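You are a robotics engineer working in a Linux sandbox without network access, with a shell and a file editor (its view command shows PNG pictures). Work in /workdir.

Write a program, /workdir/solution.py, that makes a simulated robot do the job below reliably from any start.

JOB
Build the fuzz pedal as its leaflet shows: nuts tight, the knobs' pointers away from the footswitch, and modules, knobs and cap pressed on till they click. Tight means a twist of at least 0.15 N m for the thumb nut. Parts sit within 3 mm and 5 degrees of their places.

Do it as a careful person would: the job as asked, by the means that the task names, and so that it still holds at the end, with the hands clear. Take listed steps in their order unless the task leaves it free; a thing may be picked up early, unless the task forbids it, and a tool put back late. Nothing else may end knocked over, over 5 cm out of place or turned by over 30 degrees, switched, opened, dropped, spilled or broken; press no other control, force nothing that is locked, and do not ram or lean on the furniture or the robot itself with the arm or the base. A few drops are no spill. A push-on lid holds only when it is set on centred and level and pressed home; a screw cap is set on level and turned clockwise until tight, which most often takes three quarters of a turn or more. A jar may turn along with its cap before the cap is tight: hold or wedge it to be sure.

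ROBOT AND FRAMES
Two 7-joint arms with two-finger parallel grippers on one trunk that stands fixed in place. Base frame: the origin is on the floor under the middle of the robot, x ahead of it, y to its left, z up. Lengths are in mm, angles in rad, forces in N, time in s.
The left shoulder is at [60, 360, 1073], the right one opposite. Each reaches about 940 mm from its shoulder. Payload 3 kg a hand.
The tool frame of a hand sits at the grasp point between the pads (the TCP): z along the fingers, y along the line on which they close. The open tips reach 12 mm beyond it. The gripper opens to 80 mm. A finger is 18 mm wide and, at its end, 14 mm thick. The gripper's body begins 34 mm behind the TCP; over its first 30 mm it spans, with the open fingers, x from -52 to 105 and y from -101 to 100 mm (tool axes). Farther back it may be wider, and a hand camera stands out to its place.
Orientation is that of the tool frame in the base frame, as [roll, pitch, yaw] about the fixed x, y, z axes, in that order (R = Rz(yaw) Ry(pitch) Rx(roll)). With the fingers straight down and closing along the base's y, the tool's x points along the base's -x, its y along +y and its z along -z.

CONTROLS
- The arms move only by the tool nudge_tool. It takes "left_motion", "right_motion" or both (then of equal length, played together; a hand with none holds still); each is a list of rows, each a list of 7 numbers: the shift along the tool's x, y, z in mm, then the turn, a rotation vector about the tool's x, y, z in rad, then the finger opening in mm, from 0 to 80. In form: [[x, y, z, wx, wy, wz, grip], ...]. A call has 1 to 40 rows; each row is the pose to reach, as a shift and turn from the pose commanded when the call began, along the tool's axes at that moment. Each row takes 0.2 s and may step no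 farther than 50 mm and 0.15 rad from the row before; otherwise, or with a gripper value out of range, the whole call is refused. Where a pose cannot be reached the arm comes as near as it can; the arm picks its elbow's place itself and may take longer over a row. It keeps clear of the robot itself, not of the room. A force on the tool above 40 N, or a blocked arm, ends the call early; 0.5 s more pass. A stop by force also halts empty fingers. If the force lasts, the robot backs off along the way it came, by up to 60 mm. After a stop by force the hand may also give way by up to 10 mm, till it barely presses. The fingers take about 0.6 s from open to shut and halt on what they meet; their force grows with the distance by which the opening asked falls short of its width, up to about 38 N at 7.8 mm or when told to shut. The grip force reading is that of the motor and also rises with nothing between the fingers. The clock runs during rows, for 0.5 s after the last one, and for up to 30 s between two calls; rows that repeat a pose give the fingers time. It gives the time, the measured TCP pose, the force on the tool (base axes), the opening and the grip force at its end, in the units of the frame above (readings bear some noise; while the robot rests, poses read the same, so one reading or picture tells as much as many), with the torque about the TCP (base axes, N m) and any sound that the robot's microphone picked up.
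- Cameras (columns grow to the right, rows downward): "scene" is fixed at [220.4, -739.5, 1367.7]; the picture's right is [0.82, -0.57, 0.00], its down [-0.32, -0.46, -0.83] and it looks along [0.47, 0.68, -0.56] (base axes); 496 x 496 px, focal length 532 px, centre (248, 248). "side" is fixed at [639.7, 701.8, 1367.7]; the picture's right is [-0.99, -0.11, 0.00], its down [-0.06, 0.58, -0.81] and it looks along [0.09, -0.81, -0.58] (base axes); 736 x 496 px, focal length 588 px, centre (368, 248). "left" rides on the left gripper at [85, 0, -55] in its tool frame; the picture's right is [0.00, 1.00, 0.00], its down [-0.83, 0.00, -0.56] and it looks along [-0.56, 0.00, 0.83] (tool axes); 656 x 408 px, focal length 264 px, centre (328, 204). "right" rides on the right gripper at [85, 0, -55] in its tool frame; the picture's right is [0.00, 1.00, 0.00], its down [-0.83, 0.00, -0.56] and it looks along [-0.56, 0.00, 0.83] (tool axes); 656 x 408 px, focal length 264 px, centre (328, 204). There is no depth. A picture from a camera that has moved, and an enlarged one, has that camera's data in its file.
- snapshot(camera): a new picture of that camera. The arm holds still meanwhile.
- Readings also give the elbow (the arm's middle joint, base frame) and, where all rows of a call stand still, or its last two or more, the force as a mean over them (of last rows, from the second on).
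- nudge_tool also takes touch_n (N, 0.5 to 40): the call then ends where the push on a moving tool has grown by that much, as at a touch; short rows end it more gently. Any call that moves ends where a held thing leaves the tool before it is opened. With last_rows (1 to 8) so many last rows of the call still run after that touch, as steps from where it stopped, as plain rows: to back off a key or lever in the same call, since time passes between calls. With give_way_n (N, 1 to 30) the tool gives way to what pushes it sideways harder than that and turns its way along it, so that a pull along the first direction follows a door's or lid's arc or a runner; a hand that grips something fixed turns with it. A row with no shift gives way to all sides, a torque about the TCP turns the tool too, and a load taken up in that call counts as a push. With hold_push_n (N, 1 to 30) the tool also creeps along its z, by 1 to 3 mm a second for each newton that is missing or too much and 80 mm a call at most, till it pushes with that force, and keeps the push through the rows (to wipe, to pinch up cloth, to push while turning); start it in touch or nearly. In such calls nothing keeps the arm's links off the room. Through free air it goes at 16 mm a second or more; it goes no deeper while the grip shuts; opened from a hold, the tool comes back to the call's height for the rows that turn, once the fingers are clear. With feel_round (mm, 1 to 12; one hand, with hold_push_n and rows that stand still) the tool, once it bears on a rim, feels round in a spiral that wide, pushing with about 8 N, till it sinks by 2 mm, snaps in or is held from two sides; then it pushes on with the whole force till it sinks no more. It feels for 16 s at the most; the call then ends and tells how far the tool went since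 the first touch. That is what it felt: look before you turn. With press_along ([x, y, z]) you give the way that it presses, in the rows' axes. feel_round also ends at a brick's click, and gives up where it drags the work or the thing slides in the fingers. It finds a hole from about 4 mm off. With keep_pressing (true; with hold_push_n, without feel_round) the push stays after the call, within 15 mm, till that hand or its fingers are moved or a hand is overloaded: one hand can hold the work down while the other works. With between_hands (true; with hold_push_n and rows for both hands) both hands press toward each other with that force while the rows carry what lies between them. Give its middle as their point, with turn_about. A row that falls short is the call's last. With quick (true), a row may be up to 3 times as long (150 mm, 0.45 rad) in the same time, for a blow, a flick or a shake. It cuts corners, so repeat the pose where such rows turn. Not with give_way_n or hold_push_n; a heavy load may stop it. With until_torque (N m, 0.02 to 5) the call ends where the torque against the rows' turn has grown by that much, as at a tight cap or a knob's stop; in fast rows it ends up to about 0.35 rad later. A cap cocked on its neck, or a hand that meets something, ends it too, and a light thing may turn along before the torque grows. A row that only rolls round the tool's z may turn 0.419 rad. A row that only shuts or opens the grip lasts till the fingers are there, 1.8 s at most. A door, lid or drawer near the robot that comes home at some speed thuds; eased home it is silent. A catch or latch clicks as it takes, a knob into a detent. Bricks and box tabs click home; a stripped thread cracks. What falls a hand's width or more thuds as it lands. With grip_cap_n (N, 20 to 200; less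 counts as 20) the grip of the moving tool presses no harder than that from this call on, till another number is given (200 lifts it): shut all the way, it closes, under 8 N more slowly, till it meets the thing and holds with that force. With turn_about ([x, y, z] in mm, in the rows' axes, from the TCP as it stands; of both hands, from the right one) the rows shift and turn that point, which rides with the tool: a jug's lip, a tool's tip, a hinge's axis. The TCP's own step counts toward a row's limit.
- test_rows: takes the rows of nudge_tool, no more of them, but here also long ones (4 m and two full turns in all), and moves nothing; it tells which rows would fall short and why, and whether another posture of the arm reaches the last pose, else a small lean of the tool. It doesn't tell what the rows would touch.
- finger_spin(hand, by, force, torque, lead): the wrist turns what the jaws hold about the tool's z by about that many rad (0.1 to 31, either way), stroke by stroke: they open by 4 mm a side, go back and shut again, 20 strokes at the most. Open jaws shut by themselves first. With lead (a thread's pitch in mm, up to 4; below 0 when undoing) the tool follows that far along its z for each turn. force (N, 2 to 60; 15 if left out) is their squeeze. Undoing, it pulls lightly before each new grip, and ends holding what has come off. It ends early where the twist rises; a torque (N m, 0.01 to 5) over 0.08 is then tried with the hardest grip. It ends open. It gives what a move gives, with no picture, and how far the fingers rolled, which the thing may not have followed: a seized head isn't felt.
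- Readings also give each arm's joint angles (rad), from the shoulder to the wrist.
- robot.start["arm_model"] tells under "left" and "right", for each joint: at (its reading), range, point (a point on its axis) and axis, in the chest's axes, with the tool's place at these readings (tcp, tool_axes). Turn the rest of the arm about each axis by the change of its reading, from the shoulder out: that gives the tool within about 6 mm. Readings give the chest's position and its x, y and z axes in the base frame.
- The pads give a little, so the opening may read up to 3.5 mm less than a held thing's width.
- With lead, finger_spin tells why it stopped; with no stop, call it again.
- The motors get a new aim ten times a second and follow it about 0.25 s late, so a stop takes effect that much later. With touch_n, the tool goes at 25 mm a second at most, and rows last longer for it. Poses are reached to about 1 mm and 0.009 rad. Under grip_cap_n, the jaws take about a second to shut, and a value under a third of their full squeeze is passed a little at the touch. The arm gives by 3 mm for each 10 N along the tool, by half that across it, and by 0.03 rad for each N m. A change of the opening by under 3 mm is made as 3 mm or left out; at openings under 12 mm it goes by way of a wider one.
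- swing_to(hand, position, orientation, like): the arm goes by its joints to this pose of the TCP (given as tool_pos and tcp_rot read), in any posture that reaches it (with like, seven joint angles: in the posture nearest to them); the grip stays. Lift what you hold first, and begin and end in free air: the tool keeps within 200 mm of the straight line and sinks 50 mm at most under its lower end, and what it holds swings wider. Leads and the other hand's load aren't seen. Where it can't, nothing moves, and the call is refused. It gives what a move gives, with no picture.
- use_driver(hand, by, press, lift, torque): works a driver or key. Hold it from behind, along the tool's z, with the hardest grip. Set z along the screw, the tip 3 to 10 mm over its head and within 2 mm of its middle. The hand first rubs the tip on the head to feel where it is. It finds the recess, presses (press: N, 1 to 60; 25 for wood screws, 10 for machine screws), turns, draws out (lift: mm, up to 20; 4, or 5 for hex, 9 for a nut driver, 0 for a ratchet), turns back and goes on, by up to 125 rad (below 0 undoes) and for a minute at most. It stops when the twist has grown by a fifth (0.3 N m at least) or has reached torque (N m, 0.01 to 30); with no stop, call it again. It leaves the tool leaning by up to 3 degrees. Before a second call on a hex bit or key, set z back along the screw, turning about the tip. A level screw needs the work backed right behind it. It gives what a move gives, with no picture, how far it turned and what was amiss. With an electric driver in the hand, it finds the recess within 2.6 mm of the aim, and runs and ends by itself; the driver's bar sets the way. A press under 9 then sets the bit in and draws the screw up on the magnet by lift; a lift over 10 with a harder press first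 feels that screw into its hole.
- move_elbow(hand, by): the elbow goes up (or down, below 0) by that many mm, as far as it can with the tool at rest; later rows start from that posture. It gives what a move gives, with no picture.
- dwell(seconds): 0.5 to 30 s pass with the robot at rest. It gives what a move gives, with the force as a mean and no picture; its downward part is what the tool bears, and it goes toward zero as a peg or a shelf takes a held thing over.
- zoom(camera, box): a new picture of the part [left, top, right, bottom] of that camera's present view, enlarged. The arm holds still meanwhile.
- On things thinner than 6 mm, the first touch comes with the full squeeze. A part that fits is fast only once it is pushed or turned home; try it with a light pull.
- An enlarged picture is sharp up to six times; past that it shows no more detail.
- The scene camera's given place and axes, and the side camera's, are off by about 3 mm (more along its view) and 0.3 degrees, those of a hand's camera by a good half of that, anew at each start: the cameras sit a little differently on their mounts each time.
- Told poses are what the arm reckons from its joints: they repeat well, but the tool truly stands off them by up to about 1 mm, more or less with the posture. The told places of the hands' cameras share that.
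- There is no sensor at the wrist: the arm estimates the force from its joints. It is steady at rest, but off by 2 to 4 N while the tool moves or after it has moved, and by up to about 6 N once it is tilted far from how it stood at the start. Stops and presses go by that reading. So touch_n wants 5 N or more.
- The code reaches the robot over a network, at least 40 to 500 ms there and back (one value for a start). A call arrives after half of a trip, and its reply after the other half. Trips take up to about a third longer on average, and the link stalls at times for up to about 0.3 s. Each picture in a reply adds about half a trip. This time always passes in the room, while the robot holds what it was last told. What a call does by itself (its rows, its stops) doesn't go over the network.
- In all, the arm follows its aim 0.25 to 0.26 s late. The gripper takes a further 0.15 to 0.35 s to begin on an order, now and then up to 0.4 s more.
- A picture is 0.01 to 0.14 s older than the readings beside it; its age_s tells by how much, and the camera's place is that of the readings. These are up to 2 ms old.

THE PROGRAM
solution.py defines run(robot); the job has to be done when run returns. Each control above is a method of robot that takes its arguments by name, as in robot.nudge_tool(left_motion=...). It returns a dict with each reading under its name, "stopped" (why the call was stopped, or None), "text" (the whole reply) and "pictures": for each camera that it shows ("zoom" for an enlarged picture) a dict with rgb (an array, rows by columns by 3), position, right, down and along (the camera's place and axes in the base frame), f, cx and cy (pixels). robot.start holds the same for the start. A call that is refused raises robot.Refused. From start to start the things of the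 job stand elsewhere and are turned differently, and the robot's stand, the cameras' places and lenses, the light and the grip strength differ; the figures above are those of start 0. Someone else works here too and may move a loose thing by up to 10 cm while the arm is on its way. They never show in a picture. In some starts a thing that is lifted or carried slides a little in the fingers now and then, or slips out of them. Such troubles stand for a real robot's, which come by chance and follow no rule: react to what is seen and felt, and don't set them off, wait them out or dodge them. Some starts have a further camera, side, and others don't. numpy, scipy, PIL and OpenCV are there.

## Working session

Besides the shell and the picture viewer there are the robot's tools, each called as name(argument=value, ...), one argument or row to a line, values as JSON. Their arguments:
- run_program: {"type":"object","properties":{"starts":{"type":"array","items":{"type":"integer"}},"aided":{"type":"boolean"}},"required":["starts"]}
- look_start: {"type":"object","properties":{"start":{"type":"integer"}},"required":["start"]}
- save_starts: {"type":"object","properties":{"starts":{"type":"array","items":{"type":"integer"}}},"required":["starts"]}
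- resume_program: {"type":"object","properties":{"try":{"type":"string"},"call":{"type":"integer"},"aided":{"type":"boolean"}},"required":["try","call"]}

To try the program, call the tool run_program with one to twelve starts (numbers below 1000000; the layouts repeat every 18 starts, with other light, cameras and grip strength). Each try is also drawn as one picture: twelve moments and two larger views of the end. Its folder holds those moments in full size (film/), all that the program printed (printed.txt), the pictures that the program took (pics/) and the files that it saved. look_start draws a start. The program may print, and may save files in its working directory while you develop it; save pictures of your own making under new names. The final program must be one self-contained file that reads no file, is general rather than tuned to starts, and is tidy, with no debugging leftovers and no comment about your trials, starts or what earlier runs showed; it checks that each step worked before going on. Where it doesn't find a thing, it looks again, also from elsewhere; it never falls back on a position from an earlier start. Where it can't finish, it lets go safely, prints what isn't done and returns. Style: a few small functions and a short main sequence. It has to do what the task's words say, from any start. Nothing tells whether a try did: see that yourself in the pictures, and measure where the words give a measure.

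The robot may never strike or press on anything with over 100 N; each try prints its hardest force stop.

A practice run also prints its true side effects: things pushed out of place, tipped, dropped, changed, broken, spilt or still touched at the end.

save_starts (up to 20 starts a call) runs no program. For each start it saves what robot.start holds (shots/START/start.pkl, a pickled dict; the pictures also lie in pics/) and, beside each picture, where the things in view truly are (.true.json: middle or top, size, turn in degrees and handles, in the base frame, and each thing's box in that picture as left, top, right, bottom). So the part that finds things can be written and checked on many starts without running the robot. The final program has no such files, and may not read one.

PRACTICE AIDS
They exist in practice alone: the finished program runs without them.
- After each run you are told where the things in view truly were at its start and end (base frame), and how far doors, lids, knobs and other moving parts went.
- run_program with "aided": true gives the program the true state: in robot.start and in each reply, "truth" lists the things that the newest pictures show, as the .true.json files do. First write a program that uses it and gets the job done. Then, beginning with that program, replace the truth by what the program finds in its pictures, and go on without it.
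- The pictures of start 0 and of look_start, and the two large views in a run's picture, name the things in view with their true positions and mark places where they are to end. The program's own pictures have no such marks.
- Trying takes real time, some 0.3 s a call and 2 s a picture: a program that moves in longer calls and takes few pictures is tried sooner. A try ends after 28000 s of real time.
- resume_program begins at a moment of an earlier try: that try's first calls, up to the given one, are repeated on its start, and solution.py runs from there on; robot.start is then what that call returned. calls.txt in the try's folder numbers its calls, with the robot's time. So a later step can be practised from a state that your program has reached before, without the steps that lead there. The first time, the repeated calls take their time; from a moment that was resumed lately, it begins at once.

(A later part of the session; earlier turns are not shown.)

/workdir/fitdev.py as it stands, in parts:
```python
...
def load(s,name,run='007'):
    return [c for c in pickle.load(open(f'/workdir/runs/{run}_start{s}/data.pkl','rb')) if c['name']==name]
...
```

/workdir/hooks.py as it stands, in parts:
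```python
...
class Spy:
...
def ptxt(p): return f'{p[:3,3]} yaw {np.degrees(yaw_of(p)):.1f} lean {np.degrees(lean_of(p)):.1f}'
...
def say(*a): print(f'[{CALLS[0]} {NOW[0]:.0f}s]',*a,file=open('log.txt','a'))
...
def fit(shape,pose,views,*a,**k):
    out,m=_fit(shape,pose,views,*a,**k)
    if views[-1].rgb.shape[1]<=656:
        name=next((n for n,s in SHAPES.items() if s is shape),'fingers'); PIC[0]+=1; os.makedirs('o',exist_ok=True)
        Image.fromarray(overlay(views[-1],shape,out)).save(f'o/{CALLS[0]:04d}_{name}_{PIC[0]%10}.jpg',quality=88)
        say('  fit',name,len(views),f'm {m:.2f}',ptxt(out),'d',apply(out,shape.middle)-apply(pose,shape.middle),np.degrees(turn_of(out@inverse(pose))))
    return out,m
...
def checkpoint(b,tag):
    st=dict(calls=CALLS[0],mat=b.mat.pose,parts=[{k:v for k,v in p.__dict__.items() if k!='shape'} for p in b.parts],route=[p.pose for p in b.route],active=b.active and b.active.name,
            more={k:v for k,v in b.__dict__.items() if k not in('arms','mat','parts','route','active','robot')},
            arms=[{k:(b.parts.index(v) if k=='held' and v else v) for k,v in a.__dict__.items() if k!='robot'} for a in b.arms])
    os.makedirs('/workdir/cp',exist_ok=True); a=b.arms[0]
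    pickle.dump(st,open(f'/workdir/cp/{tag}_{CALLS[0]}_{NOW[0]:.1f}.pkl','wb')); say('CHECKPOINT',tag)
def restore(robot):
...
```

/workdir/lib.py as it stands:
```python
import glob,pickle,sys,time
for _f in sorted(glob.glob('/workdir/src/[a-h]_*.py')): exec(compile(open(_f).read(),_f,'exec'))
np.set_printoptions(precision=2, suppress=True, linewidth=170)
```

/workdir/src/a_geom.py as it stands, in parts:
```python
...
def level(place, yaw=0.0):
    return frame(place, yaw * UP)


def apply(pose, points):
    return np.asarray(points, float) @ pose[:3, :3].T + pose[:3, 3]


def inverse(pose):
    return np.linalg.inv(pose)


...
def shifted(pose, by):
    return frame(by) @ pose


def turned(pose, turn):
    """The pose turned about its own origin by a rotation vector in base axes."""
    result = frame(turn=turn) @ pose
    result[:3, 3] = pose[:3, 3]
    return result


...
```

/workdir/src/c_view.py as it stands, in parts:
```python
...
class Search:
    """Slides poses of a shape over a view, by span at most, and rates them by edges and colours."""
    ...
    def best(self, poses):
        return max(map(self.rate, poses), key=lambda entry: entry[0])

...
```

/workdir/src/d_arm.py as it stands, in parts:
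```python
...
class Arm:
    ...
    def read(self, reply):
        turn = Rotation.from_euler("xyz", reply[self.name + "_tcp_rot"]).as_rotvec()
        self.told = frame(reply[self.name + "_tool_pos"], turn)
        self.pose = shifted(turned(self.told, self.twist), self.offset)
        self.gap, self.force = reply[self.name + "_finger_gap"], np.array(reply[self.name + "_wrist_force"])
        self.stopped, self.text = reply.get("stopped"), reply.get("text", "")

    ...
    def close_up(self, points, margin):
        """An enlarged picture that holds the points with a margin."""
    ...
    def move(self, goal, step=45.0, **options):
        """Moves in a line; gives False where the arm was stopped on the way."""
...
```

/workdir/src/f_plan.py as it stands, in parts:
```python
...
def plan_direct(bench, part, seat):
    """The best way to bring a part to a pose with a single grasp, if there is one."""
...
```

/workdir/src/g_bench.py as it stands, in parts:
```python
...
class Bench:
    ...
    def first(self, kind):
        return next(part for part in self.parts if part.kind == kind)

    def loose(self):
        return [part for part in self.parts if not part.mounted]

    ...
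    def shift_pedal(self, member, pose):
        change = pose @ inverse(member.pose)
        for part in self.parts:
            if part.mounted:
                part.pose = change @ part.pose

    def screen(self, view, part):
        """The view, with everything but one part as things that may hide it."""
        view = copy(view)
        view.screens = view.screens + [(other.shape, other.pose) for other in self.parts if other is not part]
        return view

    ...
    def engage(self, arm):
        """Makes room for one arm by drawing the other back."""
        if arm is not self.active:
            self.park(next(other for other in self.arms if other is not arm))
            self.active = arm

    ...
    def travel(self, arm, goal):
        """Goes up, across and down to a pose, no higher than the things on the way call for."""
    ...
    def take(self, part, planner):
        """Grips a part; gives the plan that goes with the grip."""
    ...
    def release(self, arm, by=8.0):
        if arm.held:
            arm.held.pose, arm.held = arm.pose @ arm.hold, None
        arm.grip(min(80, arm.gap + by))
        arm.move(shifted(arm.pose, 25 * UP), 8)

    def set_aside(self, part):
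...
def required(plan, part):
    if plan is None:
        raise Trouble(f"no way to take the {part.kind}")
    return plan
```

View /workdir/v/a.png

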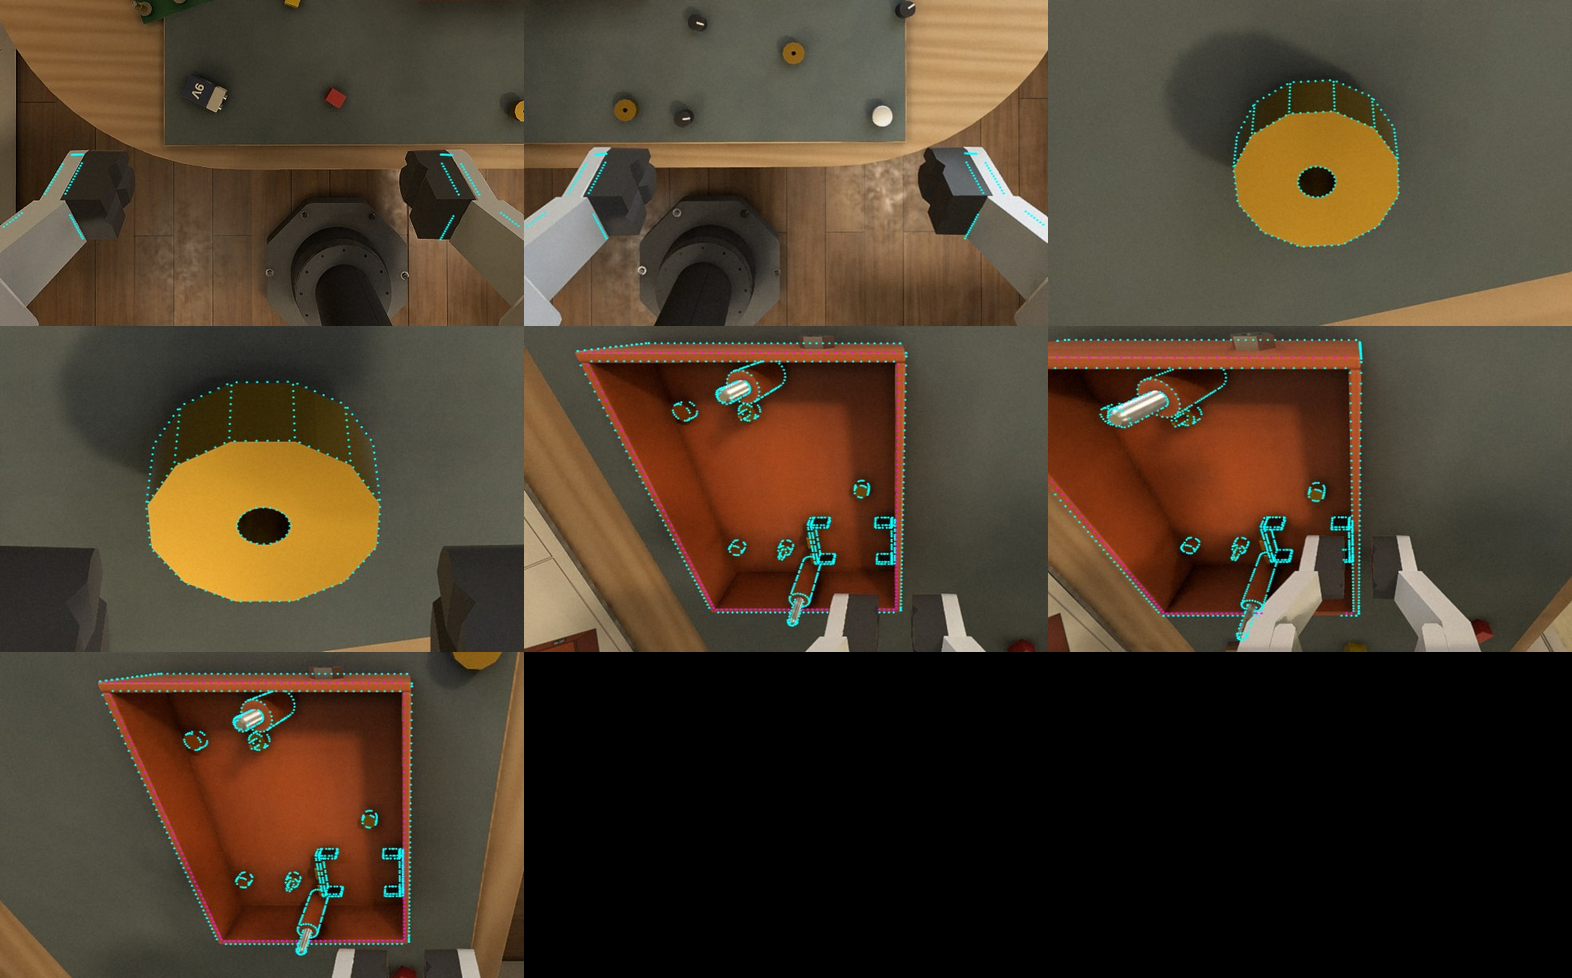

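```bash
cd /workdir && python3 -c "
import pickle,numpy as np
np.set_printoptions(precision=2,suppress=True)
Q,M=pickle.load(open('fing.pkl','rb'))
for s in (0,1,2,3): print(s,M[s,'left']*[1,1,1,1e3,1e3,1e3],M[s,'right']*[1,1,1,1e3,1e3,1e3])"
cat > src/h_job.py <<'EOF'


# ---------------------------------------------------------------- the job

# For each part: what it sits on, its places there, and how far over a place it begins to engage.
SEATS = {"battery": ("case", [(-29.75, 38, 6)], 8),
         "board": ("case", [(0, 0, 12)], 7),
         "red": ("board", [(*SOCKETS["red"], 1.8)], 5),
         "yellow": ("board", [(*SOCKETS["yellow"], 1.8)], 5),
         "lid": ("case", [(0, 0, 39)], 17),
         "nut": ("case", [(*stud, 42) for stud in STUDS], 14),
         "knob": ("board", [(*shaft, 33) for shaft in SHAFTS], 11),
         "cap": ("board", [(*SWITCH, 36)], 8)}


def see_held(bench, arm, view=None):
    """Measures how the part sits in the fingers."""
    part = arm.held
    part.pose = arm.pose @ arm.hold
    view = view or arm.close_up(apply(part.pose, part.shape.corners), 5)
    part.pose, match = fit(part.shape, arm.pose @ arm.hold, [view], [0.7, 0.7, 0.7, 0.01, 0.03, 0.03], 2.0, arm.pose[:3, :3])
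    arm.hold = inverse(arm.pose) @ part.pose
    return match


def see_seat(bench, arm, owner, seat, margin):
    part = arm.held
    part.pose = arm.pose @ arm.hold
    view = arm.close_up(apply(owner.pose @ seat, part.shape.corners), margin)
    pose, match = fit(owner.shape, owner.pose, [bench.screen(view, owner)], [1, 1, 0.5, 0.003, 0.003, 0.01], 2.0)
    bench.shift_pedal(owner, pose)
    return match


def find_pedal(bench, arm):
    anchor = bench.first("lid") if bench.first("lid").mounted else bench.first("case")
    if arm.held:
        arm.held.pose = arm.pose @ arm.hold
    view = bench.screen(arm.close_up(apply(anchor.pose, anchor.shape.corners), 10), anchor)
    _, pose = Search(anchor.shape, view, anchor.middle, 14).best(turned(anchor.pose, yaw * UP) for yaw in np.arange(-3, 4) * 0.03)
    pose, match = fit(anchor.shape, pose, [view], [3, 3, 1.5, 0.005, 0.005, 0.05], 3.5)
    bench.shift_pedal(anchor, pose)
    return match


def line_up(bench, kind, place):
    owner_kind, _, entry = SEATS[kind]
    owner = bench.first(owner_kind)
    part = next(part for part in bench.loose() if part.kind == kind)
    while plan_direct(bench, part, owner.pose @ level(place)) is None:
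        bench.set_aside(part)
    plan = bench.take(part, lambda: required(plan_direct(bench, part, owner.pose @ level(place)), part))
    arm, seat = plan.arm, inverse(owner.pose) @ plan.goal
    see_held(bench, arm)

    def hand(height):
        return shifted(owner.pose @ seat @ inverse(arm.hold), height * UP)

    bench.travel(arm, hand(max(entry + 12, 50 - place[2] - 12 * (owner_kind == "board"))))
    see_held(bench, arm)
    find_pedal(bench, arm)
    see_seat(bench, arm, owner, seat, 30)
    arm.go(hand(arm.pose[2, 3] - hand(0)[2, 3]))
    arm.go(hand(entry + 6), 4, touch_n=8)
    see_seat(bench, arm, owner, seat, 20)
    arm.go(hand(entry + 2), 2, touch_n=8)
    return arm, part, owner, hand
EOF
cat > solution.py <<'EOF'
exec(open('/workdir/lib.py').read()); exec(open('/workdir/hooks.py').read())
def run(robot):
    robot=Spy(robot); b=restore(robot); L,R=b.arms
    for kind,by in (('battery',3.2),('board',4)):
        arm,part,owner,hand=line_up(b,kind,SEATS[kind][1][0])
        arm.move(hand(-.5),1,touch_n=6); say('LEFT',arm.pose[:3,3]-hand(0)[:3,3])
        b.release(arm,by); arm.go(shifted(arm.pose,40*UP)); part.mounted=True
        find_pedal(b,arm); v=b.screen(arm.close_up(apply(part.pose,part.shape.corners),8),part)
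        part.pose,m=fit(part.shape,part.pose,[v],[2,2,1,.03,.03,.05]); say('REL',ptxt(inverse(owner.pose)@part.pose))
        checkpoint(b,kind)
EOF
```

```text
0 [ 0.34 -1.24  1.99  0.58  0.42  1.05] [ 0.47 -0.27 -0.32 -0.84  0.03 -2.07]
1 [-0.55 -0.97  0.44  0.41 -0.87 -1.73] [-0.11 -0.82 -2.42 -0.43  0.66  2.96]
2 [ 1.08  0.28 -2.32 -0.72  1.06  1.19] [-0.24  2.21  0.64 -0.96  0.66  2.01]
3 [ 1.05 -0.06 -2.56  0.18 -0.12 -1.18] [ 0.28  0.29 -0.49  0.52  0.81  1.69]
```

resume_program(
  try="011_start2",
  call=71,
)

```text
start 2: the program crashed; ended at 123 s after 0 calls; force stops 0; side effects: none; picture: runs/012_start2/film.png
truly, at the start (base frame, mm): nine volt battery middle [641.0, 305.0, 757.0], turned 154.0 degrees; circuit board middle [788.0, 346.0, 770.0], turned 110.0 degrees; pedal lid middle [823.0, -259.0, 767.0], turned -90.0 degrees; red clipping module middle [635.0, 156.0, 754.0], turned -32.0 degrees; yellow clipping module middle [751.0, 203.0, 754.0], turned 68.0 degrees; thumb nut middle [684.0, -250.0, 754.0], turned 94.0 degrees; thumb nut middle [620.0, -59.0, 754.0], turned 123.0 degrees; pedal knob middle [610.0, -124.0, 756.0], turned -173.0 degrees; pedal knob middle [719.0, -140.0, 756.0], turned 162.0 degrees; pedal knob middle [734.0, -379.0, 756.0], turned -146.0 degrees; footswitch cap middle [612.0, -351.0, 754.0], turned -56.0 degrees; pedal board middle [753.0, -14.0, 748.0], turned -90.0 degrees; pedal case middle [808.0, -14.0, 776.0], turned -90.0 degrees
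truly, at the end (base frame, mm): nine volt battery middle [641.0, 305.0, 757.0], turned 154.0 degrees; circuit board middle [788.0, 346.0, 770.0], turned 110.0 degrees; pedal lid middle [823.0, -259.0, 767.0], turned -90.0 degrees; red clipping module middle [635.0, 156.0, 754.0], turned -32.0 degrees; yellow clipping module middle [751.0, 203.0, 754.0], turned 68.0 degrees; thumb nut middle [684.0, -250.0, 754.0], turned 94.0 degrees; thumb nut middle [601.0, -84.0, 754.0], turned 101.0 degrees; pedal knob middle [610.0, -124.0, 756.0], turned -173.0 degrees; pedal knob middle [719.0, -140.0, 756.0], turned 162.0 degrees; pedal knob middle [734.0, -379.0, 756.0], turned -146.0 degrees; footswitch cap middle [612.0, -351.0, 754.0], turned -56.0 degrees; pedal case middle [691.0, 2.0, 776.0], turned -90.0 degrees; pedal board middle [753.0, -14.0, 748.0], turned -90.0 degrees; pedal leaflet middle [1084.0, 33.0, 873.0], turned -96.0 degrees
Traceback (most recent call last):
  File "solution.py", line 3, in run
    robot=Spy(robot); b=restore(robot); L,R=b.arms
                        ~~~~~~~^^^^^^^
  File "<string>", line 49, in restore
IndexError: list index out of range
```

```bash
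cd /workdir; ls; wc -l src/*.py; cat src/a_geom.py src/b_parts.py
```

```text
__pycache__
collect.py
cp
dev.py
dims.pkl
dims.py
dims2.py
fing.pkl
fing.py
fing2.py
fitdev.py
hooks.py
lib.py
mont.py
o1.txt
o2.txt
pics
runs
shots
solution.py
src
start0
t_knob.py
t_plan.py
t_survey.py
tri.py
v
  168 src/a_geom.py
  123 src/b_parts.py
  150 src/c_view.py
  165 src/d_arm.py
   80 src/e_find.py
  133 src/f_plan.py
  142 src/g_bench.py
   67 src/h_job.py
 1028 total
from collections import namedtuple
from copy import copy

import cv2
import numpy as np
from scipy import ndimage
from scipy.spatial.transform import Rotation

UP = np.array([0.0, 0.0, 1.0])


# ---------------------------------------------------------------- poses

def unit(v):
    return v / (np.linalg.norm(v, axis=-1, keepdims=True) + 1e-12)


def frame(place=(0, 0, 0), turn=(0, 0, 0)):
    """4 x 4 pose from a position and a rotation vector."""
    pose = np.eye(4)
    pose[:3, :3] = Rotation.from_rotvec(turn).as_matrix()
    pose[:3, 3] = place
    return pose


def level(place, yaw=0.0):
    return frame(place, yaw * UP)


def apply(pose, points):
    return np.asarray(points, float) @ pose[:3, :3].T + pose[:3, 3]


def inverse(pose):
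    return np.linalg.inv(pose)


def turn_of(pose):
    return Rotation.from_matrix(pose[:3, :3]).as_rotvec()


def yaw_of(pose):
    return np.arctan2(pose[1, 0] - pose[0, 1], pose[0, 0] + pose[1, 1])


def lean_of(pose):
    return np.arccos(np.clip(pose[2, 2], -1, 1))


def shifted(pose, by):
    return frame(by) @ pose


def turned(pose, turn):
    """The pose turned about its own origin by a rotation vector in base axes."""
    result = frame(turn=turn) @ pose
    result[:3, 3] = pose[:3, 3]
    return result


# ---------------------------------------------------------------- shapes

class Solid:
    """Convex body between two rings of corners, with points sampled along its edges."""

    def __init__(self, low, high, colour, rounding=0.0, smooth=False, flat=0):
        low, high = np.array(low, float), np.array(high, float)
        self.low, self.high, self.colour, self.flat = low, high, colour, flat
        self.corners = np.vstack([low, high])
        ahead = np.roll(np.arange(len(low)), -1)
        sides = unit(np.cross(low[ahead] - low, high - low))
        self.normals = np.vstack([sides, UP, -UP])
        self.reach = (self.normals @ self.corners.T).max(axis=1)
        step = np.clip(np.ptp(self.corners, axis=0).max() / 24, 0.8, 3.0)
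        self.edges = []
        for i, j in enumerate(ahead):
            if flat:
                self.sample(high[i], high[j], flat * UP, flat * UP, 0.0, True, step)
                continue
            self.sample(high[i], high[j], sides[i], UP, rounding, True, step)
            self.sample(low[i], low[j], sides[i], -UP, rounding, True, step)
            self.sample(low[j], high[j], sides[i], sides[j], rounding * (not smooth), not smooth, step)

    def sample(self, start, end, face, other, rounding, crease, step):
        length = np.linalg.norm(end - start)
        count = max(1, round(length / step))
        inset = rounding * (face + other) / (1 + face @ other)
        for share in (np.arange(count) + 0.5) / count:
            point = start + share * (end - start) - inset
            self.edges.append([*point, *(end - start) / length, *face, *other, rounding, crease, length / count])

    def filling(self, step):
        """Points spread through the body."""
        limits = zip(self.corners.min(axis=0), self.corners.max(axis=0))
        axes = [np.linspace(low, high, int(np.ceil((high - low) / step)) + 1) for low, high in limits]
        points = np.stack(np.meshgrid(*axes), axis=-1).reshape(-1, 3)
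        return np.vstack([self.corners, points[(points @ self.normals.T < self.reach + 0.01).all(axis=1)]])

    def blocks(self, points, eye):
        """Which of the points this body hides from the eye."""
        room = self.reach - 0.1 - points @ self.normals.T
        rate = (eye - points) @ self.normals.T
        share = room / np.where(np.abs(rate) < 1e-9, 1e-9, rate)
        enter = np.where(rate < 0, share, 0).max(axis=1)
        return np.maximum(enter, 0) < np.where(rate >= 0, share, 1).min(axis=1)


def box(x, y, z, colour, rounding=0.0, flat=0):
    """Box between the limits x, y and z; flat makes it a mere marking that faces up (1) or down (-1)."""
    (x0, x1), (y0, y1) = sorted(x), sorted(y)
    ring = [(x0, y0), (x1, y0), (x1, y1), (x0, y1)]
    return Solid([(*c, z[0]) for c in ring], [(*c, z[1]) for c in ring], colour, rounding, flat=flat)


def rod(x, y, radius, z, colour, rounding=0.0, sides=24, top=None, flat=0):
    """Upright cylinder or, with another radius at its top, a cone."""
    angles = (np.arange(sides) + 0.5) * 2 * np.pi / sides
    rings = [[(x + r * np.cos(a), y + r * np.sin(a), height) for a in angles]
             for r, height in ((radius, z[0]), (top or radius, z[1]))]
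    return Solid(*rings, colour, rounding, smooth=sides > 12, flat=flat)


def hole(x, y, radius, z, facing=1):
    return rod(x, y, radius, (z - 0.01, z), None, flat=facing)


class Shape:
    """A rigid thing made of solids."""

    def __init__(self, solids):
        self.solids = solids
        self.bodies = [solid for solid in solids if not solid.flat]
        self.edges = np.vstack([solid.edges for solid in solids])
        self.owner = np.concatenate([[i] * len(solid.edges) for i, solid in enumerate(solids)])
        self.rank = np.arange(len(self.edges)) * 0.618034 % 1
        self.corners = np.vstack([solid.corners for solid in solids])
        self.middle = (self.corners.min(axis=0) + self.corners.max(axis=0)) / 2
        self.radius = np.linalg.norm(self.corners - self.middle, axis=1).max()
        self.filling = np.vstack([solid.filling(np.clip(self.radius / 12, 3, 20)) for solid in self.bodies])
        self.patches = [(solid.colour, 0.7 * corner + 0.3 * solid.corners.mean(axis=0)) for solid in solids
                        if solid.colour for corner in solid.corners[::len(solid.corners) // 8]]

    def hides(self, pose, points, eye):
        back = inverse(pose)
        points, eye = apply(back, points), apply(back, eye)
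        hidden = np.zeros(len(points), bool)
        near = np.linalg.norm(np.cross(unit(points - eye), self.middle - eye), axis=1) < self.radius
        for solid in self.bodies if near.any() else ():
            hidden[near] |= solid.blocks(points[near], eye)
        return hidden

    def contours(self, pose, eye, gap):
        """Edge points seen from the eye, about gap apart, with their directions and sharpness."""
        eye = apply(inverse(pose), eye)
        point, along, face, other = (self.edges[:, i:i + 3] for i in (0, 3, 6, 9))
        rounding, crease = self.edges[:, 12:13], self.edges[:, 13] > 0
        view = unit(eye - point)
        facing = [(side * view).sum(axis=1) > 0 for side in (face, other)]
        outline = facing[0] != facing[1]
        across = unit(np.cross(along, view))
        across *= np.sign((across * (face + other)).sum(axis=1, keepdims=True))
        point = point + rounding * np.where(outline[:, None], across, unit(face + other))
        index = np.flatnonzero((outline | (facing[0] & crease)) & (self.rank * gap < self.edges[:, 14]))
        for i, solid in enumerate(self.solids):
            if not solid.flat:
                index = index[~solid.blocks(point[index], eye) | (self.owner[index] == i)]
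        sharp = outline | (rounding[:, 0] == 0)
        return apply(pose, point[index]), along[index] @ pose[:3, :3].T, sharp[index]


# ---------------------------------------------------------------- the kit
# Every part has its origin in the middle of its underside, z up. In the pedal, x runs from
# the footswitch to the knobs and y to the left.

STUDS = [(2.0, 60.5), (2.0, -60.5)]
SHAFTS = [(40.0, 42.0), (40.0, 0.0), (40.0, -42.0)]
SWITCH = (-37.0, 0.0)
SOCKETS = {"red": (16.0, 21.0), "yellow": (16.0, -21.0)}


def case_solids():
    solids = [box((-58, 58), (-70, 70), (0.5, 6), "orange"), rod(*SWITCH, 4, (6, 12), None)]
    for side in (-1, 1):
        solids += [box((-60, 60), (side * 69.3, side * 72.5), (0, 39), "orange", 0.8),
                   box((side * 56.8, side * 60), (-72.5, 72.5), (0, 39), "orange", 0.8),
                   rod(16, side * 44, 4, (6, 12), None), rod(16, side * 44, 1.5, (12, 19), None),
                   rod(48, side * 44, 4, (6, 12), None),
                   box((-29.7 + side * 24.5, -29.7 + side * 26.5), (22, 54), (6, 14), None)]
        solids += [box((x, x + 10), (38 + side * 14, 38 + side * 16), (6, 14), None) for x in (-54.2, -15.2)]
    for stud in STUDS:
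        solids += [rod(*stud, 6, (6, 39), None), rod(*stud, 2.55, (39, 54.4), None),
                   rod(*stud, 2.55, (54.4, 55.9), None, top=1.55)]
    return solids


def board_solids():
    solids = [box((4.1, 53.8), (-51.8, 51.8), (0, 1.8), "green"), box((-50.8, 4.1), (-13.9, 13.9), (0, 1.8), "green"),
              box((-46, -28), (-9, 9), (1.8, 21.3), "blue", 0.5), rod(*SWITCH, 6, (21.3, 33.6), None),
              rod(*SWITCH, 3.5, (33.6, 42), None), rod(*SWITCH, 3.5, (42, 44), None, top=2.7),
              hole(16, 44, 2.2, 1.8), hole(16, -44, 2.2, 1.8)]
    for shaft in SHAFTS:
        solids += [rod(*shaft, 8.1, (1.8, 12.8), None), rod(*shaft, 3.85, (12.8, 32.3), None),
                   rod(*shaft, 2.85, (32.3, 42), None), rod(*shaft, 2.85, (42, 44), None, top=2.25)]
    for colour, (x, y) in SOCKETS.items():
        for side in (-1, 1):
            solids += [box((x + side * 6.3, x + side * 8.4), (y - 10.45, y + 10.45), (1.8, 6.7), colour),
                       box((x - 6.3, x + 6.3), (y + side * 8.35, y + side * 10.45), (1.8, 6.7), colour)]
    return solids


def lid_solids():
    return [box((-60, 60), (-72.5, 72.5), (0, 3), "orange"), box((-3, 7), (-20, 20), (3, 21.5), None, 1.5),
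            hole(*SWITCH, 7.25, 3), *(hole(*shaft, 5.2, 3) for shaft in SHAFTS),
            *(hole(*stud, 2.95, 3) for stud in STUDS)]


def mat_solids():
    rests = [((70, 126), 205), ((-4, 126), 232), ((-4, 126), 248), ((70, 126), 275), ((19, 119), -215), ((19, 119), -275)]
    return [box((-172.5, 172.5), (-367.5, 367.5), (-8, 0), "grey")] + [box(x, (y - 4, y + 4), (0, 8), None) for x, y in rests]


SHAPES = {
    "mat": Shape(mat_solids()),
    "case": Shape(case_solids()),
    "board": Shape(board_solids()),
    "lid": Shape(lid_solids()),
    "battery": Shape([box((-24, 8), (-13.2, 13.2), (0, 17.1), "blue", 1.4),
                      box((8, 21.4), (-13.2, 13.2), (0, 17.1), "pale", 1.4)]),
    "red": Shape([box((-6.05, 6.05), (-8, 8), (0, 19), "red", 1.2)]),
    "yellow": Shape([box((-6.05, 6.05), (-8, 8), (0, 19), "yellow", 1.2)]),
    "nut": Shape([rod(0, 0, 12.55, (4, 13), "yellow", sides=12), rod(0, 0, 5, (0, 4), None), hole(0, 0, 2.8, 13)]),
    "knob": Shape([rod(0, 0, 9.4, (0, 16.5), "dark", 1.1),
                   box((0.9, 8.9), (-0.85, 0.85), (16.5, 16.6), "pale", flat=1), hole(0, 0, 3.1, 0, -1)]),
    "cap": Shape([rod(0, 0, 12.05, (0, 13.2), "pale", 1.0)]),
}
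KIT = ["case", "lid", "board", "battery", "red", "yellow", "nut", "nut", "cap", "knob", "knob", "knob"]
MAIN_COLOUR = {"case": "orange", "lid": "orange", "board": "green", "battery": "blue", "red": "red",
               "yellow": "yellow", "nut": "yellow", "cap": "pale", "knob": "dark"}


def spins(count, repeats=1):
    """Turns about z, evenly spread over the share of a circle after which a part looks the same."""
    return [level((0, 0, 0), 2 * np.pi * i / count / repeats) for i in range(count)]


UPRIGHT, LYING, EDGEWAYS = frame(), frame(turn=(0, np.pi / 2, 0)), frame(turn=(np.pi / 2, 0, 0))
MODULE_RESTS = [spin @ rest for spin in spins(12, 2) for rest in (LYING, UPRIGHT, EDGEWAYS)]
RESTS = {"case": spins(90), "lid": spins(90), "board": spins(72), "battery": spins(48),
         "red": MODULE_RESTS, "yellow": MODULE_RESTS, "nut": spins(2, 12), "cap": spins(1),
         "knob": spins(24) + [spin @ LYING @ roll for spin in spins(24) for roll in spins(3)]}


def resting(shape, turn, place):
    """The pose of a shape that is turned so, with its middle over the place and its lowest point on it."""
    corners = apply(turn, shape.corners)
    return shifted(turn, place - np.r_[apply(turn, shape.middle)[:2], corners[:, 2].min()])


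class Part:
    def __init__(self, kind, pose):
        self.kind, self.shape, self.pose, self.mounted = kind, SHAPES[kind], pose, False

    @property
    def middle(self):
        return apply(self.pose, self.shape.middle)


class Relief:
    """The height of whatever stands on the table, on a grid of 2 mm."""

    def __init__(self, mat, parts):
        self.heights = np.full((800, 400), mat.pose[2, 3] - 8, np.float32)
        bodies = [apply(part.pose, solid.corners) for part in [mat, *parts] for solid in part.shape.bodies]
        for corners in sorted(bodies, key=lambda corners: corners[:, 2].max()):
            cv2.fillConvexPoly(self.heights, cv2.convexHull(self.cells(corners)), corners[:, 2].max())
        self.grown = {}

    @staticmethod
    def cells(points):
        return np.clip(np.round((points[..., :2] - (350, -800)) / 2), 0, (399, 799)).astype(np.int32)

    def under(self, points, margin=0):
        """The greatest height within the margin around each point."""
        if margin not in self.grown:
            disc = cv2.getStructuringElement(cv2.MORPH_ELLIPSE, (margin | 1, margin | 1))
            self.grown[margin] = cv2.dilate(self.heights, disc)
        cells = self.cells(points)
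        return self.grown[margin][cells[..., 1], cells[..., 0]]

    def clearance(self, points, margin):
        return (points[..., 2] - self.under(points, margin)).min(axis=-1)
```

```bash
cd /workdir; cat src/c_view.py src/d_arm.py
```

```text
# ---------------------------------------------------------------- pictures

class View:
    """A picture with its camera's pose and whatever stands in front of it."""

    def __init__(self, rgb, f, centre, pose, grey, screens=()):
        self.rgb, self.f, self.centre, self.pose, self.grey = rgb, f, np.array(centre), pose, grey
        self.eye, self.size, self.screens = pose[:3, 3], np.array(rgb.shape[1::-1]), list(screens)
        red, green, blue = cv2.split(np.log(rgb.astype(np.float32) + 20))
        tones = cv2.merge([(red + green + blue) * 0.2, red - green, (red + green) / 2 - blue])
        self.tones = cv2.GaussianBlur(tones, (0, 0), 0.8)

    def project(self, points):
        local = (points - self.eye) @ self.pose[:3, :3]
        return self.centre + self.f * local[..., :2] / np.maximum(local[..., 2:], 1.0)

    def scale(self, point):
        """Pixels per millimetre at a point."""
        return self.f / max((point - self.eye) @ self.pose[:3, 2], 1.0)

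    def ground(self, pixels, height):
        """Where the rays through pixels meet the level plane at a height."""
        slope = (np.asarray(pixels, float) - self.centre) / self.f
        rays = slope @ self.pose[:3, :2].T + self.pose[:3, 2]
        return self.eye + rays * (height - self.eye[2]) / np.minimum(rays[..., 2:], -1e-3)

    def window(self, point, half, grain):
        """The square that reaches half around a point, at one pixel for each grain millimetres."""
        factor, side = 1 / (grain * self.scale(point)), 2 * int(half / grain) + 1
        shift = side // 2 - factor * self.project(point)
        smooth = cv2.GaussianBlur(self.rgb, (0, 0), max(0.4 / factor, 0.3))
        rgb = cv2.warpAffine(smooth, np.c_[factor * np.eye(2), shift], (side, side), borderMode=cv2.BORDER_REPLICATE)
        return View(rgb, self.f * factor, self.centre * factor + shift, self.pose, self.grey, self.screens)

    def shows(self, points, margin=3):
        pixels = self.project(points)
        seen = ((pixels > margin) & (pixels < self.size - 1 - margin)).all(axis=1)
        for shape, pose in self.screens:
            seen[seen] = ~shape.hides(pose, points[seen], self.eye)
        return seen

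    def colours(self, grain):
        """Masks of the kit's colours, judged against the grey of the mat."""
        smooth = cv2.GaussianBlur(self.rgb.astype(np.float32), (0, 0), 1.0)
        red, green, blue = cv2.split(np.log((smooth + 8) / (self.grey + 8)))
        redness, yellowness, light = red - green, green - blue, (red + green + blue) / 3
        coarse = cv2.resize(light, None, fx=grain / 6, fy=grain / 6, interpolation=cv2.INTER_AREA)
        light = light - cv2.resize(ndimage.median_filter(coarse, 9), light.shape[::-1])
        neutral = (np.abs(redness) < 0.23) & (np.abs(yellowness + 0.08) < 0.25)
        return {"orange": (redness > 0.48) & (redness < 0.92) & (yellowness < 0.8), "red": redness > 0.8,
                "yellow": (yellowness > 0.7) & (redness > 0) & (redness < 0.55),
                "green": (redness < -0.14) & (yellowness > 0.15), "blue": (yellowness < -0.14) & (redness < 0.2),
                "pale": neutral & (light > 0.2), "dark": neutral & (light < -0.1), 
                "grey": np.hypot(redness, yellowness) < 0.12}

    def contours(self, shape, pose, gap=0.0):
        """Visible edge points of a shape, their pixels, the normals there and their sharpness."""
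        points, along, sharp = shape.contours(pose, self.eye, gap)
        seen = self.shows(points)
        pixels = self.project(points[seen])
        tangent = unit(self.project(points[seen] + 0.1 * along[seen]) - pixels)
        return points[seen], pixels, tangent[:, ::-1] * (1, -1), sharp[seen]

    def edge_offsets(self, pixels, normals, reach):
        """For each pixel, how far along its normal the likeliest edge lies, and its contrast."""
        steps = np.arange(-np.ceil(reach) - 2, np.ceil(reach) + 2.1, 0.5)
        profile = 0
        for aside in (-1.5, 0.0, 1.5):
            middle = pixels + aside * normals[:, ::-1] * (1, -1)
            grid = (middle[:, None] + steps[:, None] * normals[:, None]).astype(np.float32)
            profile += cv2.remap(self.tones, grid, None, cv2.INTER_LINEAR, borderMode=cv2.BORDER_REPLICATE) / 3
        slope = np.linalg.norm(profile[:, 4:] - profile[:, :-4], axis=2)
        before, at, after, steps = slope[:, :-2], slope[:, 1:-1], slope[:, 2:], steps[3:-3]
        merit = np.sqrt(at) * (at >= before) * (at > after) * np.exp(-(steps / reach) ** 2)
        rows, best = np.arange(len(pixels)), merit.argmax(axis=1)
        before, at, after = before[rows, best], at[rows, best], after[rows, best]
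        fraction = np.clip((after - before) / (4 * at - 2 * before - 2 * after + 1e-9), -1, 1)
        return steps[best] + 0.5 * fraction, at * (merit[rows, best] > 0)


def fit(shape, pose, views, spread, reach=2.5, axes=np.eye(3)):
    """Moves a shape till its edges lie on those in the views; gives its pose and how well it matches.

    spread tells how far the given pose may be off, in mm along and in rad about the axes."""
    centre, stiffness = apply(pose, shape.middle), 1 / np.square(spread)
    change, fitted = np.zeros(6), pose
    for reach in np.geomspace(reach, 0.4, 8):
        normal, pull, matched = np.diag(stiffness), -stiffness * change, []
        for view in views:
            scale = view.scale(centre)
            points, pixels, normals, sharp = view.contours(shape, fitted, 2 / scale)
            if len(points) < 8:
                continue
            offsets, contrast = view.edge_offsets(pixels, normals, max(1.5, reach * scale))
            grain, strength = max(0.15, 0.35 / scale), np.clip(contrast / 0.1, 0, 1) ** 2
            weight = strength * np.where(sharp, 1, 0.1) / (1 + (offsets / max(0.6, 0.4 * reach * scale)) ** 2) ** 2
            weight *= 60 / max(len(points), 120) / grain ** 2
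            lean = ((pixels - view.centre) * normals).sum(axis=1) / view.f
            across = np.c_[normals, -lean] @ view.pose[:3, :3].T
            rates = np.hstack([across @ axes, np.cross(points - centre, across) @ axes])
            normal = normal + rates.T @ (rates * weight[:, None])
            pull = pull + rates.T @ (weight * offsets / scale)
            matched += list((strength * (np.abs(offsets) < 2 * grain * scale))[sharp])
        change = change + np.linalg.solve(normal, pull)
        fitted = frame(centre + axes @ change[:3], axes @ change[3:]) @ shifted(pose, -centre)
    return fitted, np.sum(matched) / max(len(matched), 20)


class Search:
    """Slides poses of a shape over a view, by span at most, and rates them by edges and colours."""

    def __init__(self, shape, view, middle, span):
        self.shape, self.grain = shape, max(0.7, shape.radius / 45)
        self.view = view.window(middle, 1.15 * shape.radius + span + 4 * self.grain, self.grain)
        self.slide = int(span / self.grain)
        slopes = [cv2.Sobel(self.view.tones, cv2.CV_32F, *way, ksize=3) / 4 for way in ((1, 0), (0, 1))]
        maps = self.view.colours(self.grain)
        for way, angle in enumerate(np.arange(8) * np.pi / 8):
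            slope = np.linalg.norm(slopes[0] * np.cos(angle) + slopes[1] * np.sin(angle), axis=2)
            maps[way] = slope / (slope + 0.1)
        self.maps = {name: np.pad(values.astype(np.float32), self.slide) for name, values in maps.items()}

    def mean(self, names, pixels):
        side, spots = 2 * self.slide + 1, np.clip(pixels.round().astype(int), 0, self.view.size - 1)
        return sum(self.maps[name][v:v + side, u:u + side] for name, (u, v) in zip(names, spots)) / max(len(names), 8)

    def rate(self, pose):
        """The best rating of a pose, and the pose slid to where it earns that."""
        view, centre = self.view, apply(pose, self.shape.middle)
        _, pixels, normals, sharp = view.contours(self.shape, pose, 2.5 * self.grain)
        ways = np.round(np.arctan2(normals[sharp, 1], normals[sharp, 0]) * 8 / np.pi).astype(int) % 8
        colours, patches = zip(*self.shape.patches)
        rating = self.mean(ways, pixels[sharp]) + 0.6 * self.mean(colours, view.project(apply(pose, patches)))
        shift = np.array(np.unravel_index(rating.argmax(), rating.shape))[::-1] - self.slide
        return rating.max(), shifted(pose, view.ground(view.project(centre) + shift, centre[2]) - centre)

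    def best(self, poses):
        return max(map(self.rate, poses), key=lambda entry: entry[0])

    def climb(self, rating, pose):
        """Tilts, turns and raises a pose for as long as its rating grows."""
        for step in np.array([3, 3, 1.5, 1.5, 1.5, 1.5, 1]) * self.grain:
            centre = apply(pose, self.shape.middle)
            turns = [frame(centre, axis * step / self.shape.radius * 1.5) @ shifted(pose, -centre)
                     for axis in np.vstack([np.eye(3), -np.eye(3)])]
            raised = [shifted(pose, way * step * unit(self.view.eye - centre)) for way in (-2, 2)]
            rating, pose = self.best([pose] + turns + (raised if self.shape.radius > 20 else []))
        return rating, pose


# ---------------------------------------------------------------- the hands

class Trouble(Exception):
    """A step did not go as planned."""


TIP = 12.0
DOWN = frame(turn=(0, np.pi, 0))
MOUNT = frame((85, 0, -55), (0, -np.radians(34.25), 0)) @ level((0, 0, 0), np.pi / 2)
# Edges of the two fingers that the hand's camera sees, in the tool frame with the jaws shut.
FINGER_CORNERS = np.array([
    [(9, -13.9, 9.17), (9, -8.86, 9.55), (9, -8.95, -6.07), (9, -14.05, -6.07),
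     (9, -15.43, -6.2), (10, -21.48, -16.81), (9, -7.27, -6.46), (-9, -7.27, -6.5)],
    [(9, 14.22, 9.33), (9, 9.09, 9.59), (9, 9.23, -6.18), (9, 14.31, -6.19),
     (9, 15.65, -6.01), (10, 21.51, -16.39), (9, 7.39, -6.57), (-9, 7.37, -6.57)]])
FINGER_EDGES = [(0, 1), (1, 2), (3, 0), (4, 5), (6, 7)]


def finger_solids():
    rings = [[(-x, 0, z), (x, 0, z), (x, y, z), (-x, y, z)]
             for x, y, z in ((11, 26, -34), (10, 21.5, -17), (9.2, 14.5, -5), (9.2, 14.2, TIP))]
    return [Solid(low, high, None) for low, high in zip(rings, rings[1:])]


FINGER = Shape(finger_solids())
PALM = np.vstack([box(*limits, None).filling(6) for limits in (
    ((-32, 32), (-101, 101), (-64, -34)), ((-52, -32), (-25, 25), (-70, -46)), ((60, 105), (-15, 15), (-80, -36)))])


def finger_poses(gap):
    return [spin @ frame((0, gap / 2, 0)) for spin in spins(2)]


def finger_points(gap):
    return np.vstack([apply(pose, FINGER.filling) for pose in finger_poses(gap)])


class FingerEdges:
    """The fingers' sharp edges at an opening, in the form that fit takes."""
    middle = MOUNT[:3, 3]

    def __init__(self, gap):
        corners = FINGER_CORNERS + np.array([[(0, -gap / 2, 0)], [(0, gap / 2, 0)]])
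        start, end = (corners[:, ends].reshape(-1, 3) for ends in np.transpose(FINGER_EDGES))
        shares = np.linspace(0.2, 0.8, 12)
        self.points = np.vstack([start + share * (end - start) for share in shares])
        self.along = np.vstack([unit(end - start)] * len(shares))

    def contours(self, pose, eye, gap):
        return apply(pose, self.points), self.along @ pose[:3, :3].T, np.ones(len(self.points), bool)


def hand_pose(place, yaw=0.0, tilt=(0, 0, 0)):
    """Fingers down, turned by yaw and then tilted by a rotation vector."""
    return frame(place, tilt) @ level((0, 0, 0), yaw) @ DOWN


def tilt_of(hand):
    axis = np.cross(-UP, hand[:3, 2])
    return unit(axis) * np.arctan2(np.linalg.norm(axis), -hand[2, 2])


def wrapped(angle):
    return (angle + np.pi) % (2 * np.pi) - np.pi


class Arm:
    """One arm with its gripper and camera. Its poses are reckoned from the camera's told place."""

    def __init__(self, robot, name):
        self.robot, self.name, self.side = robot, name, 1 if name == "left" else -1
        self.shoulder = np.array(robot.start["arm_model"][name]["point"][0]) + robot.start["chest position"]
        self.mount, self.grey, self.opening = MOUNT, np.full(3, 60.0), 80.0
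        self.offset, self.twist, self.held, self.hold = np.zeros(3), np.zeros(3), None, None
        self.focus = robot.start["pictures"][name]["f"]
        self.read(robot.start)

    def read(self, reply):
        turn = Rotation.from_euler("xyz", reply[self.name + "_tcp_rot"]).as_rotvec()
        self.told = frame(reply[self.name + "_tool_pos"], turn)
        self.pose = shifted(turned(self.told, self.twist), self.offset)
        self.gap, self.force = reply[self.name + "_finger_gap"], np.array(reply[self.name + "_wrist_force"])
        self.stopped, self.text = reply.get("stopped"), reply.get("text", "")

    def picture(self, box=None):
        """The whole view of the hand's camera, or a box of it enlarged."""
        if box is None:
            picture = self.robot.snapshot(camera=self.name)["pictures"][self.name]
        else:
            picture = self.robot.zoom(camera=self.name, box=[int(edge) for edge in box])["pictures"]["zoom"]
        axes = np.transpose([picture[name] for name in ("right", "down", "along")])
        self.pose = frame(picture["position"], Rotation.from_matrix(axes).as_rotvec()) @ inverse(MOUNT)
        self.offset, self.twist = self.pose[:3, 3] - self.told[:3, 3], turn_of(self.pose @ inverse(self.told))
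        fingers = [(FINGER, self.pose @ pose) for pose in finger_poses(self.gap)]
        return View(picture["rgb"], picture["f"], (picture["cx"] - 0.5, picture["cy"] - 0.5),
                    self.pose @ self.mount, self.grey, fingers)

    def close_up(self, points, margin):
        """An enlarged picture that holds the points with a margin."""
        local = apply(inverse(self.pose @ self.mount), points)
        pixels = self.focus * local[:, :2] / np.maximum(local[:, 2:], 30)
        low, high, whole = pixels.min(axis=0), pixels.max(axis=0), np.array([328, 204])
        half = whole * np.clip((((high - low) / 2 + margin * self.focus / local[:, 2].mean()) / whole).max(), 0.17, 1)
        middle = np.clip((low + high) / 2 + whole, half, 2 * whole - half)
        return self.picture([*(middle - half), *(middle + half)])

    def calibrate(self):
        """Finds how the camera really sits, from where it sees the open fingers."""
        view = self.picture((128, 159, 528, 408))
        view.screens = []
        seen, match = fit(FingerEdges(self.gap), self.pose, [view], [1.2] * 3 + [0.002] * 3, 3.5)
        self.mount = inverse(seen) @ view.pose
        return match

    def heading(self, place):
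        return np.arctan2(*(place - self.shoulder)[1::-1])

    def wrist_turn(self, hand):
        """How far the last joint stands from the middle of its range."""
        yaw = yaw_of(frame(turn=-tilt_of(hand)) @ hand @ DOWN)
        return wrapped(yaw - self.heading(hand[:3, 3]) + 0.85 * self.side)

    def effort(self, hand):
        """How awkward a pose of the hand is; infinite where it is out of reach."""
        place, fingers, tilt = hand[:3, 3], hand[:3, 2], np.linalg.norm(tilt_of(hand))
        back = self.shoulder - place
        stretch = np.linalg.norm(back + 207 * fingers - 88 * unit(back - fingers * (back @ fingers)))
        aside, turn = abs(wrapped(np.arctan2(fingers[1], fingers[0]) - self.heading(place))), abs(self.wrist_turn(hand))
        if stretch > 711 or turn > 2.5 or (tilt > 0.65 and aside > 0.2):
            return np.inf
        return tilt + max(0, stretch - 685) / 100 + 0.1 * max(0, turn - 1.5)

    def path(self, start, goal, step=45.0):
        """Evenly spaced poses from start to goal that keep the last joint within its range."""
        ends = [np.r_[hand[:3, 3], self.wrist_turn(hand) + self.heading(hand[:3, 3]) - 0.85 * self.side, tilt_of(hand)]
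                for hand in (start, goal)]
        change = ends[1] - ends[0]
        count = int(max(np.linalg.norm(change[:3]) / step, (abs(change[3]) + np.linalg.norm(change[4:])) / 0.14)) + 1
        return [hand_pose(way[:3], way[3], way[4:]) for way in np.linspace(*ends, count + 1)[1:]]

    def play(self, poses, **options):
        steps = [inverse(self.pose) @ pose for pose in poses]
        rows = [[float(value) for value in (*step[:3, 3], *turn_of(step), self.opening)] for step in steps]
        self.read(self.robot.nudge_tool(**{self.name + "_motion": rows}, **options))

    def move(self, goal, step=45.0, **options):
        """Moves in a line; gives False where the arm was stopped on the way."""
        for _ in range(12):
            poses = self.path(self.pose, goal, step)
            most = 20 if step > 10 else 38
            self.play(poses + [goal] * 2 if len(poses) <= most else poses[:most], **options)
            if self.stopped or len(poses) <= most:
                break
        return not self.stopped

    def go(self, goal, step=45.0, **options):
        """Moves through free air."""
        if not self.move(goal, step, **options) or np.linalg.norm(self.pose[:3, 3] - goal[:3, 3]) > 12:
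            raise Trouble(f"the {self.name} hand did not get where it was to go")

    def grip(self, opening):
        self.opening = float(opening)
        self.play([self.pose] * 2)
```

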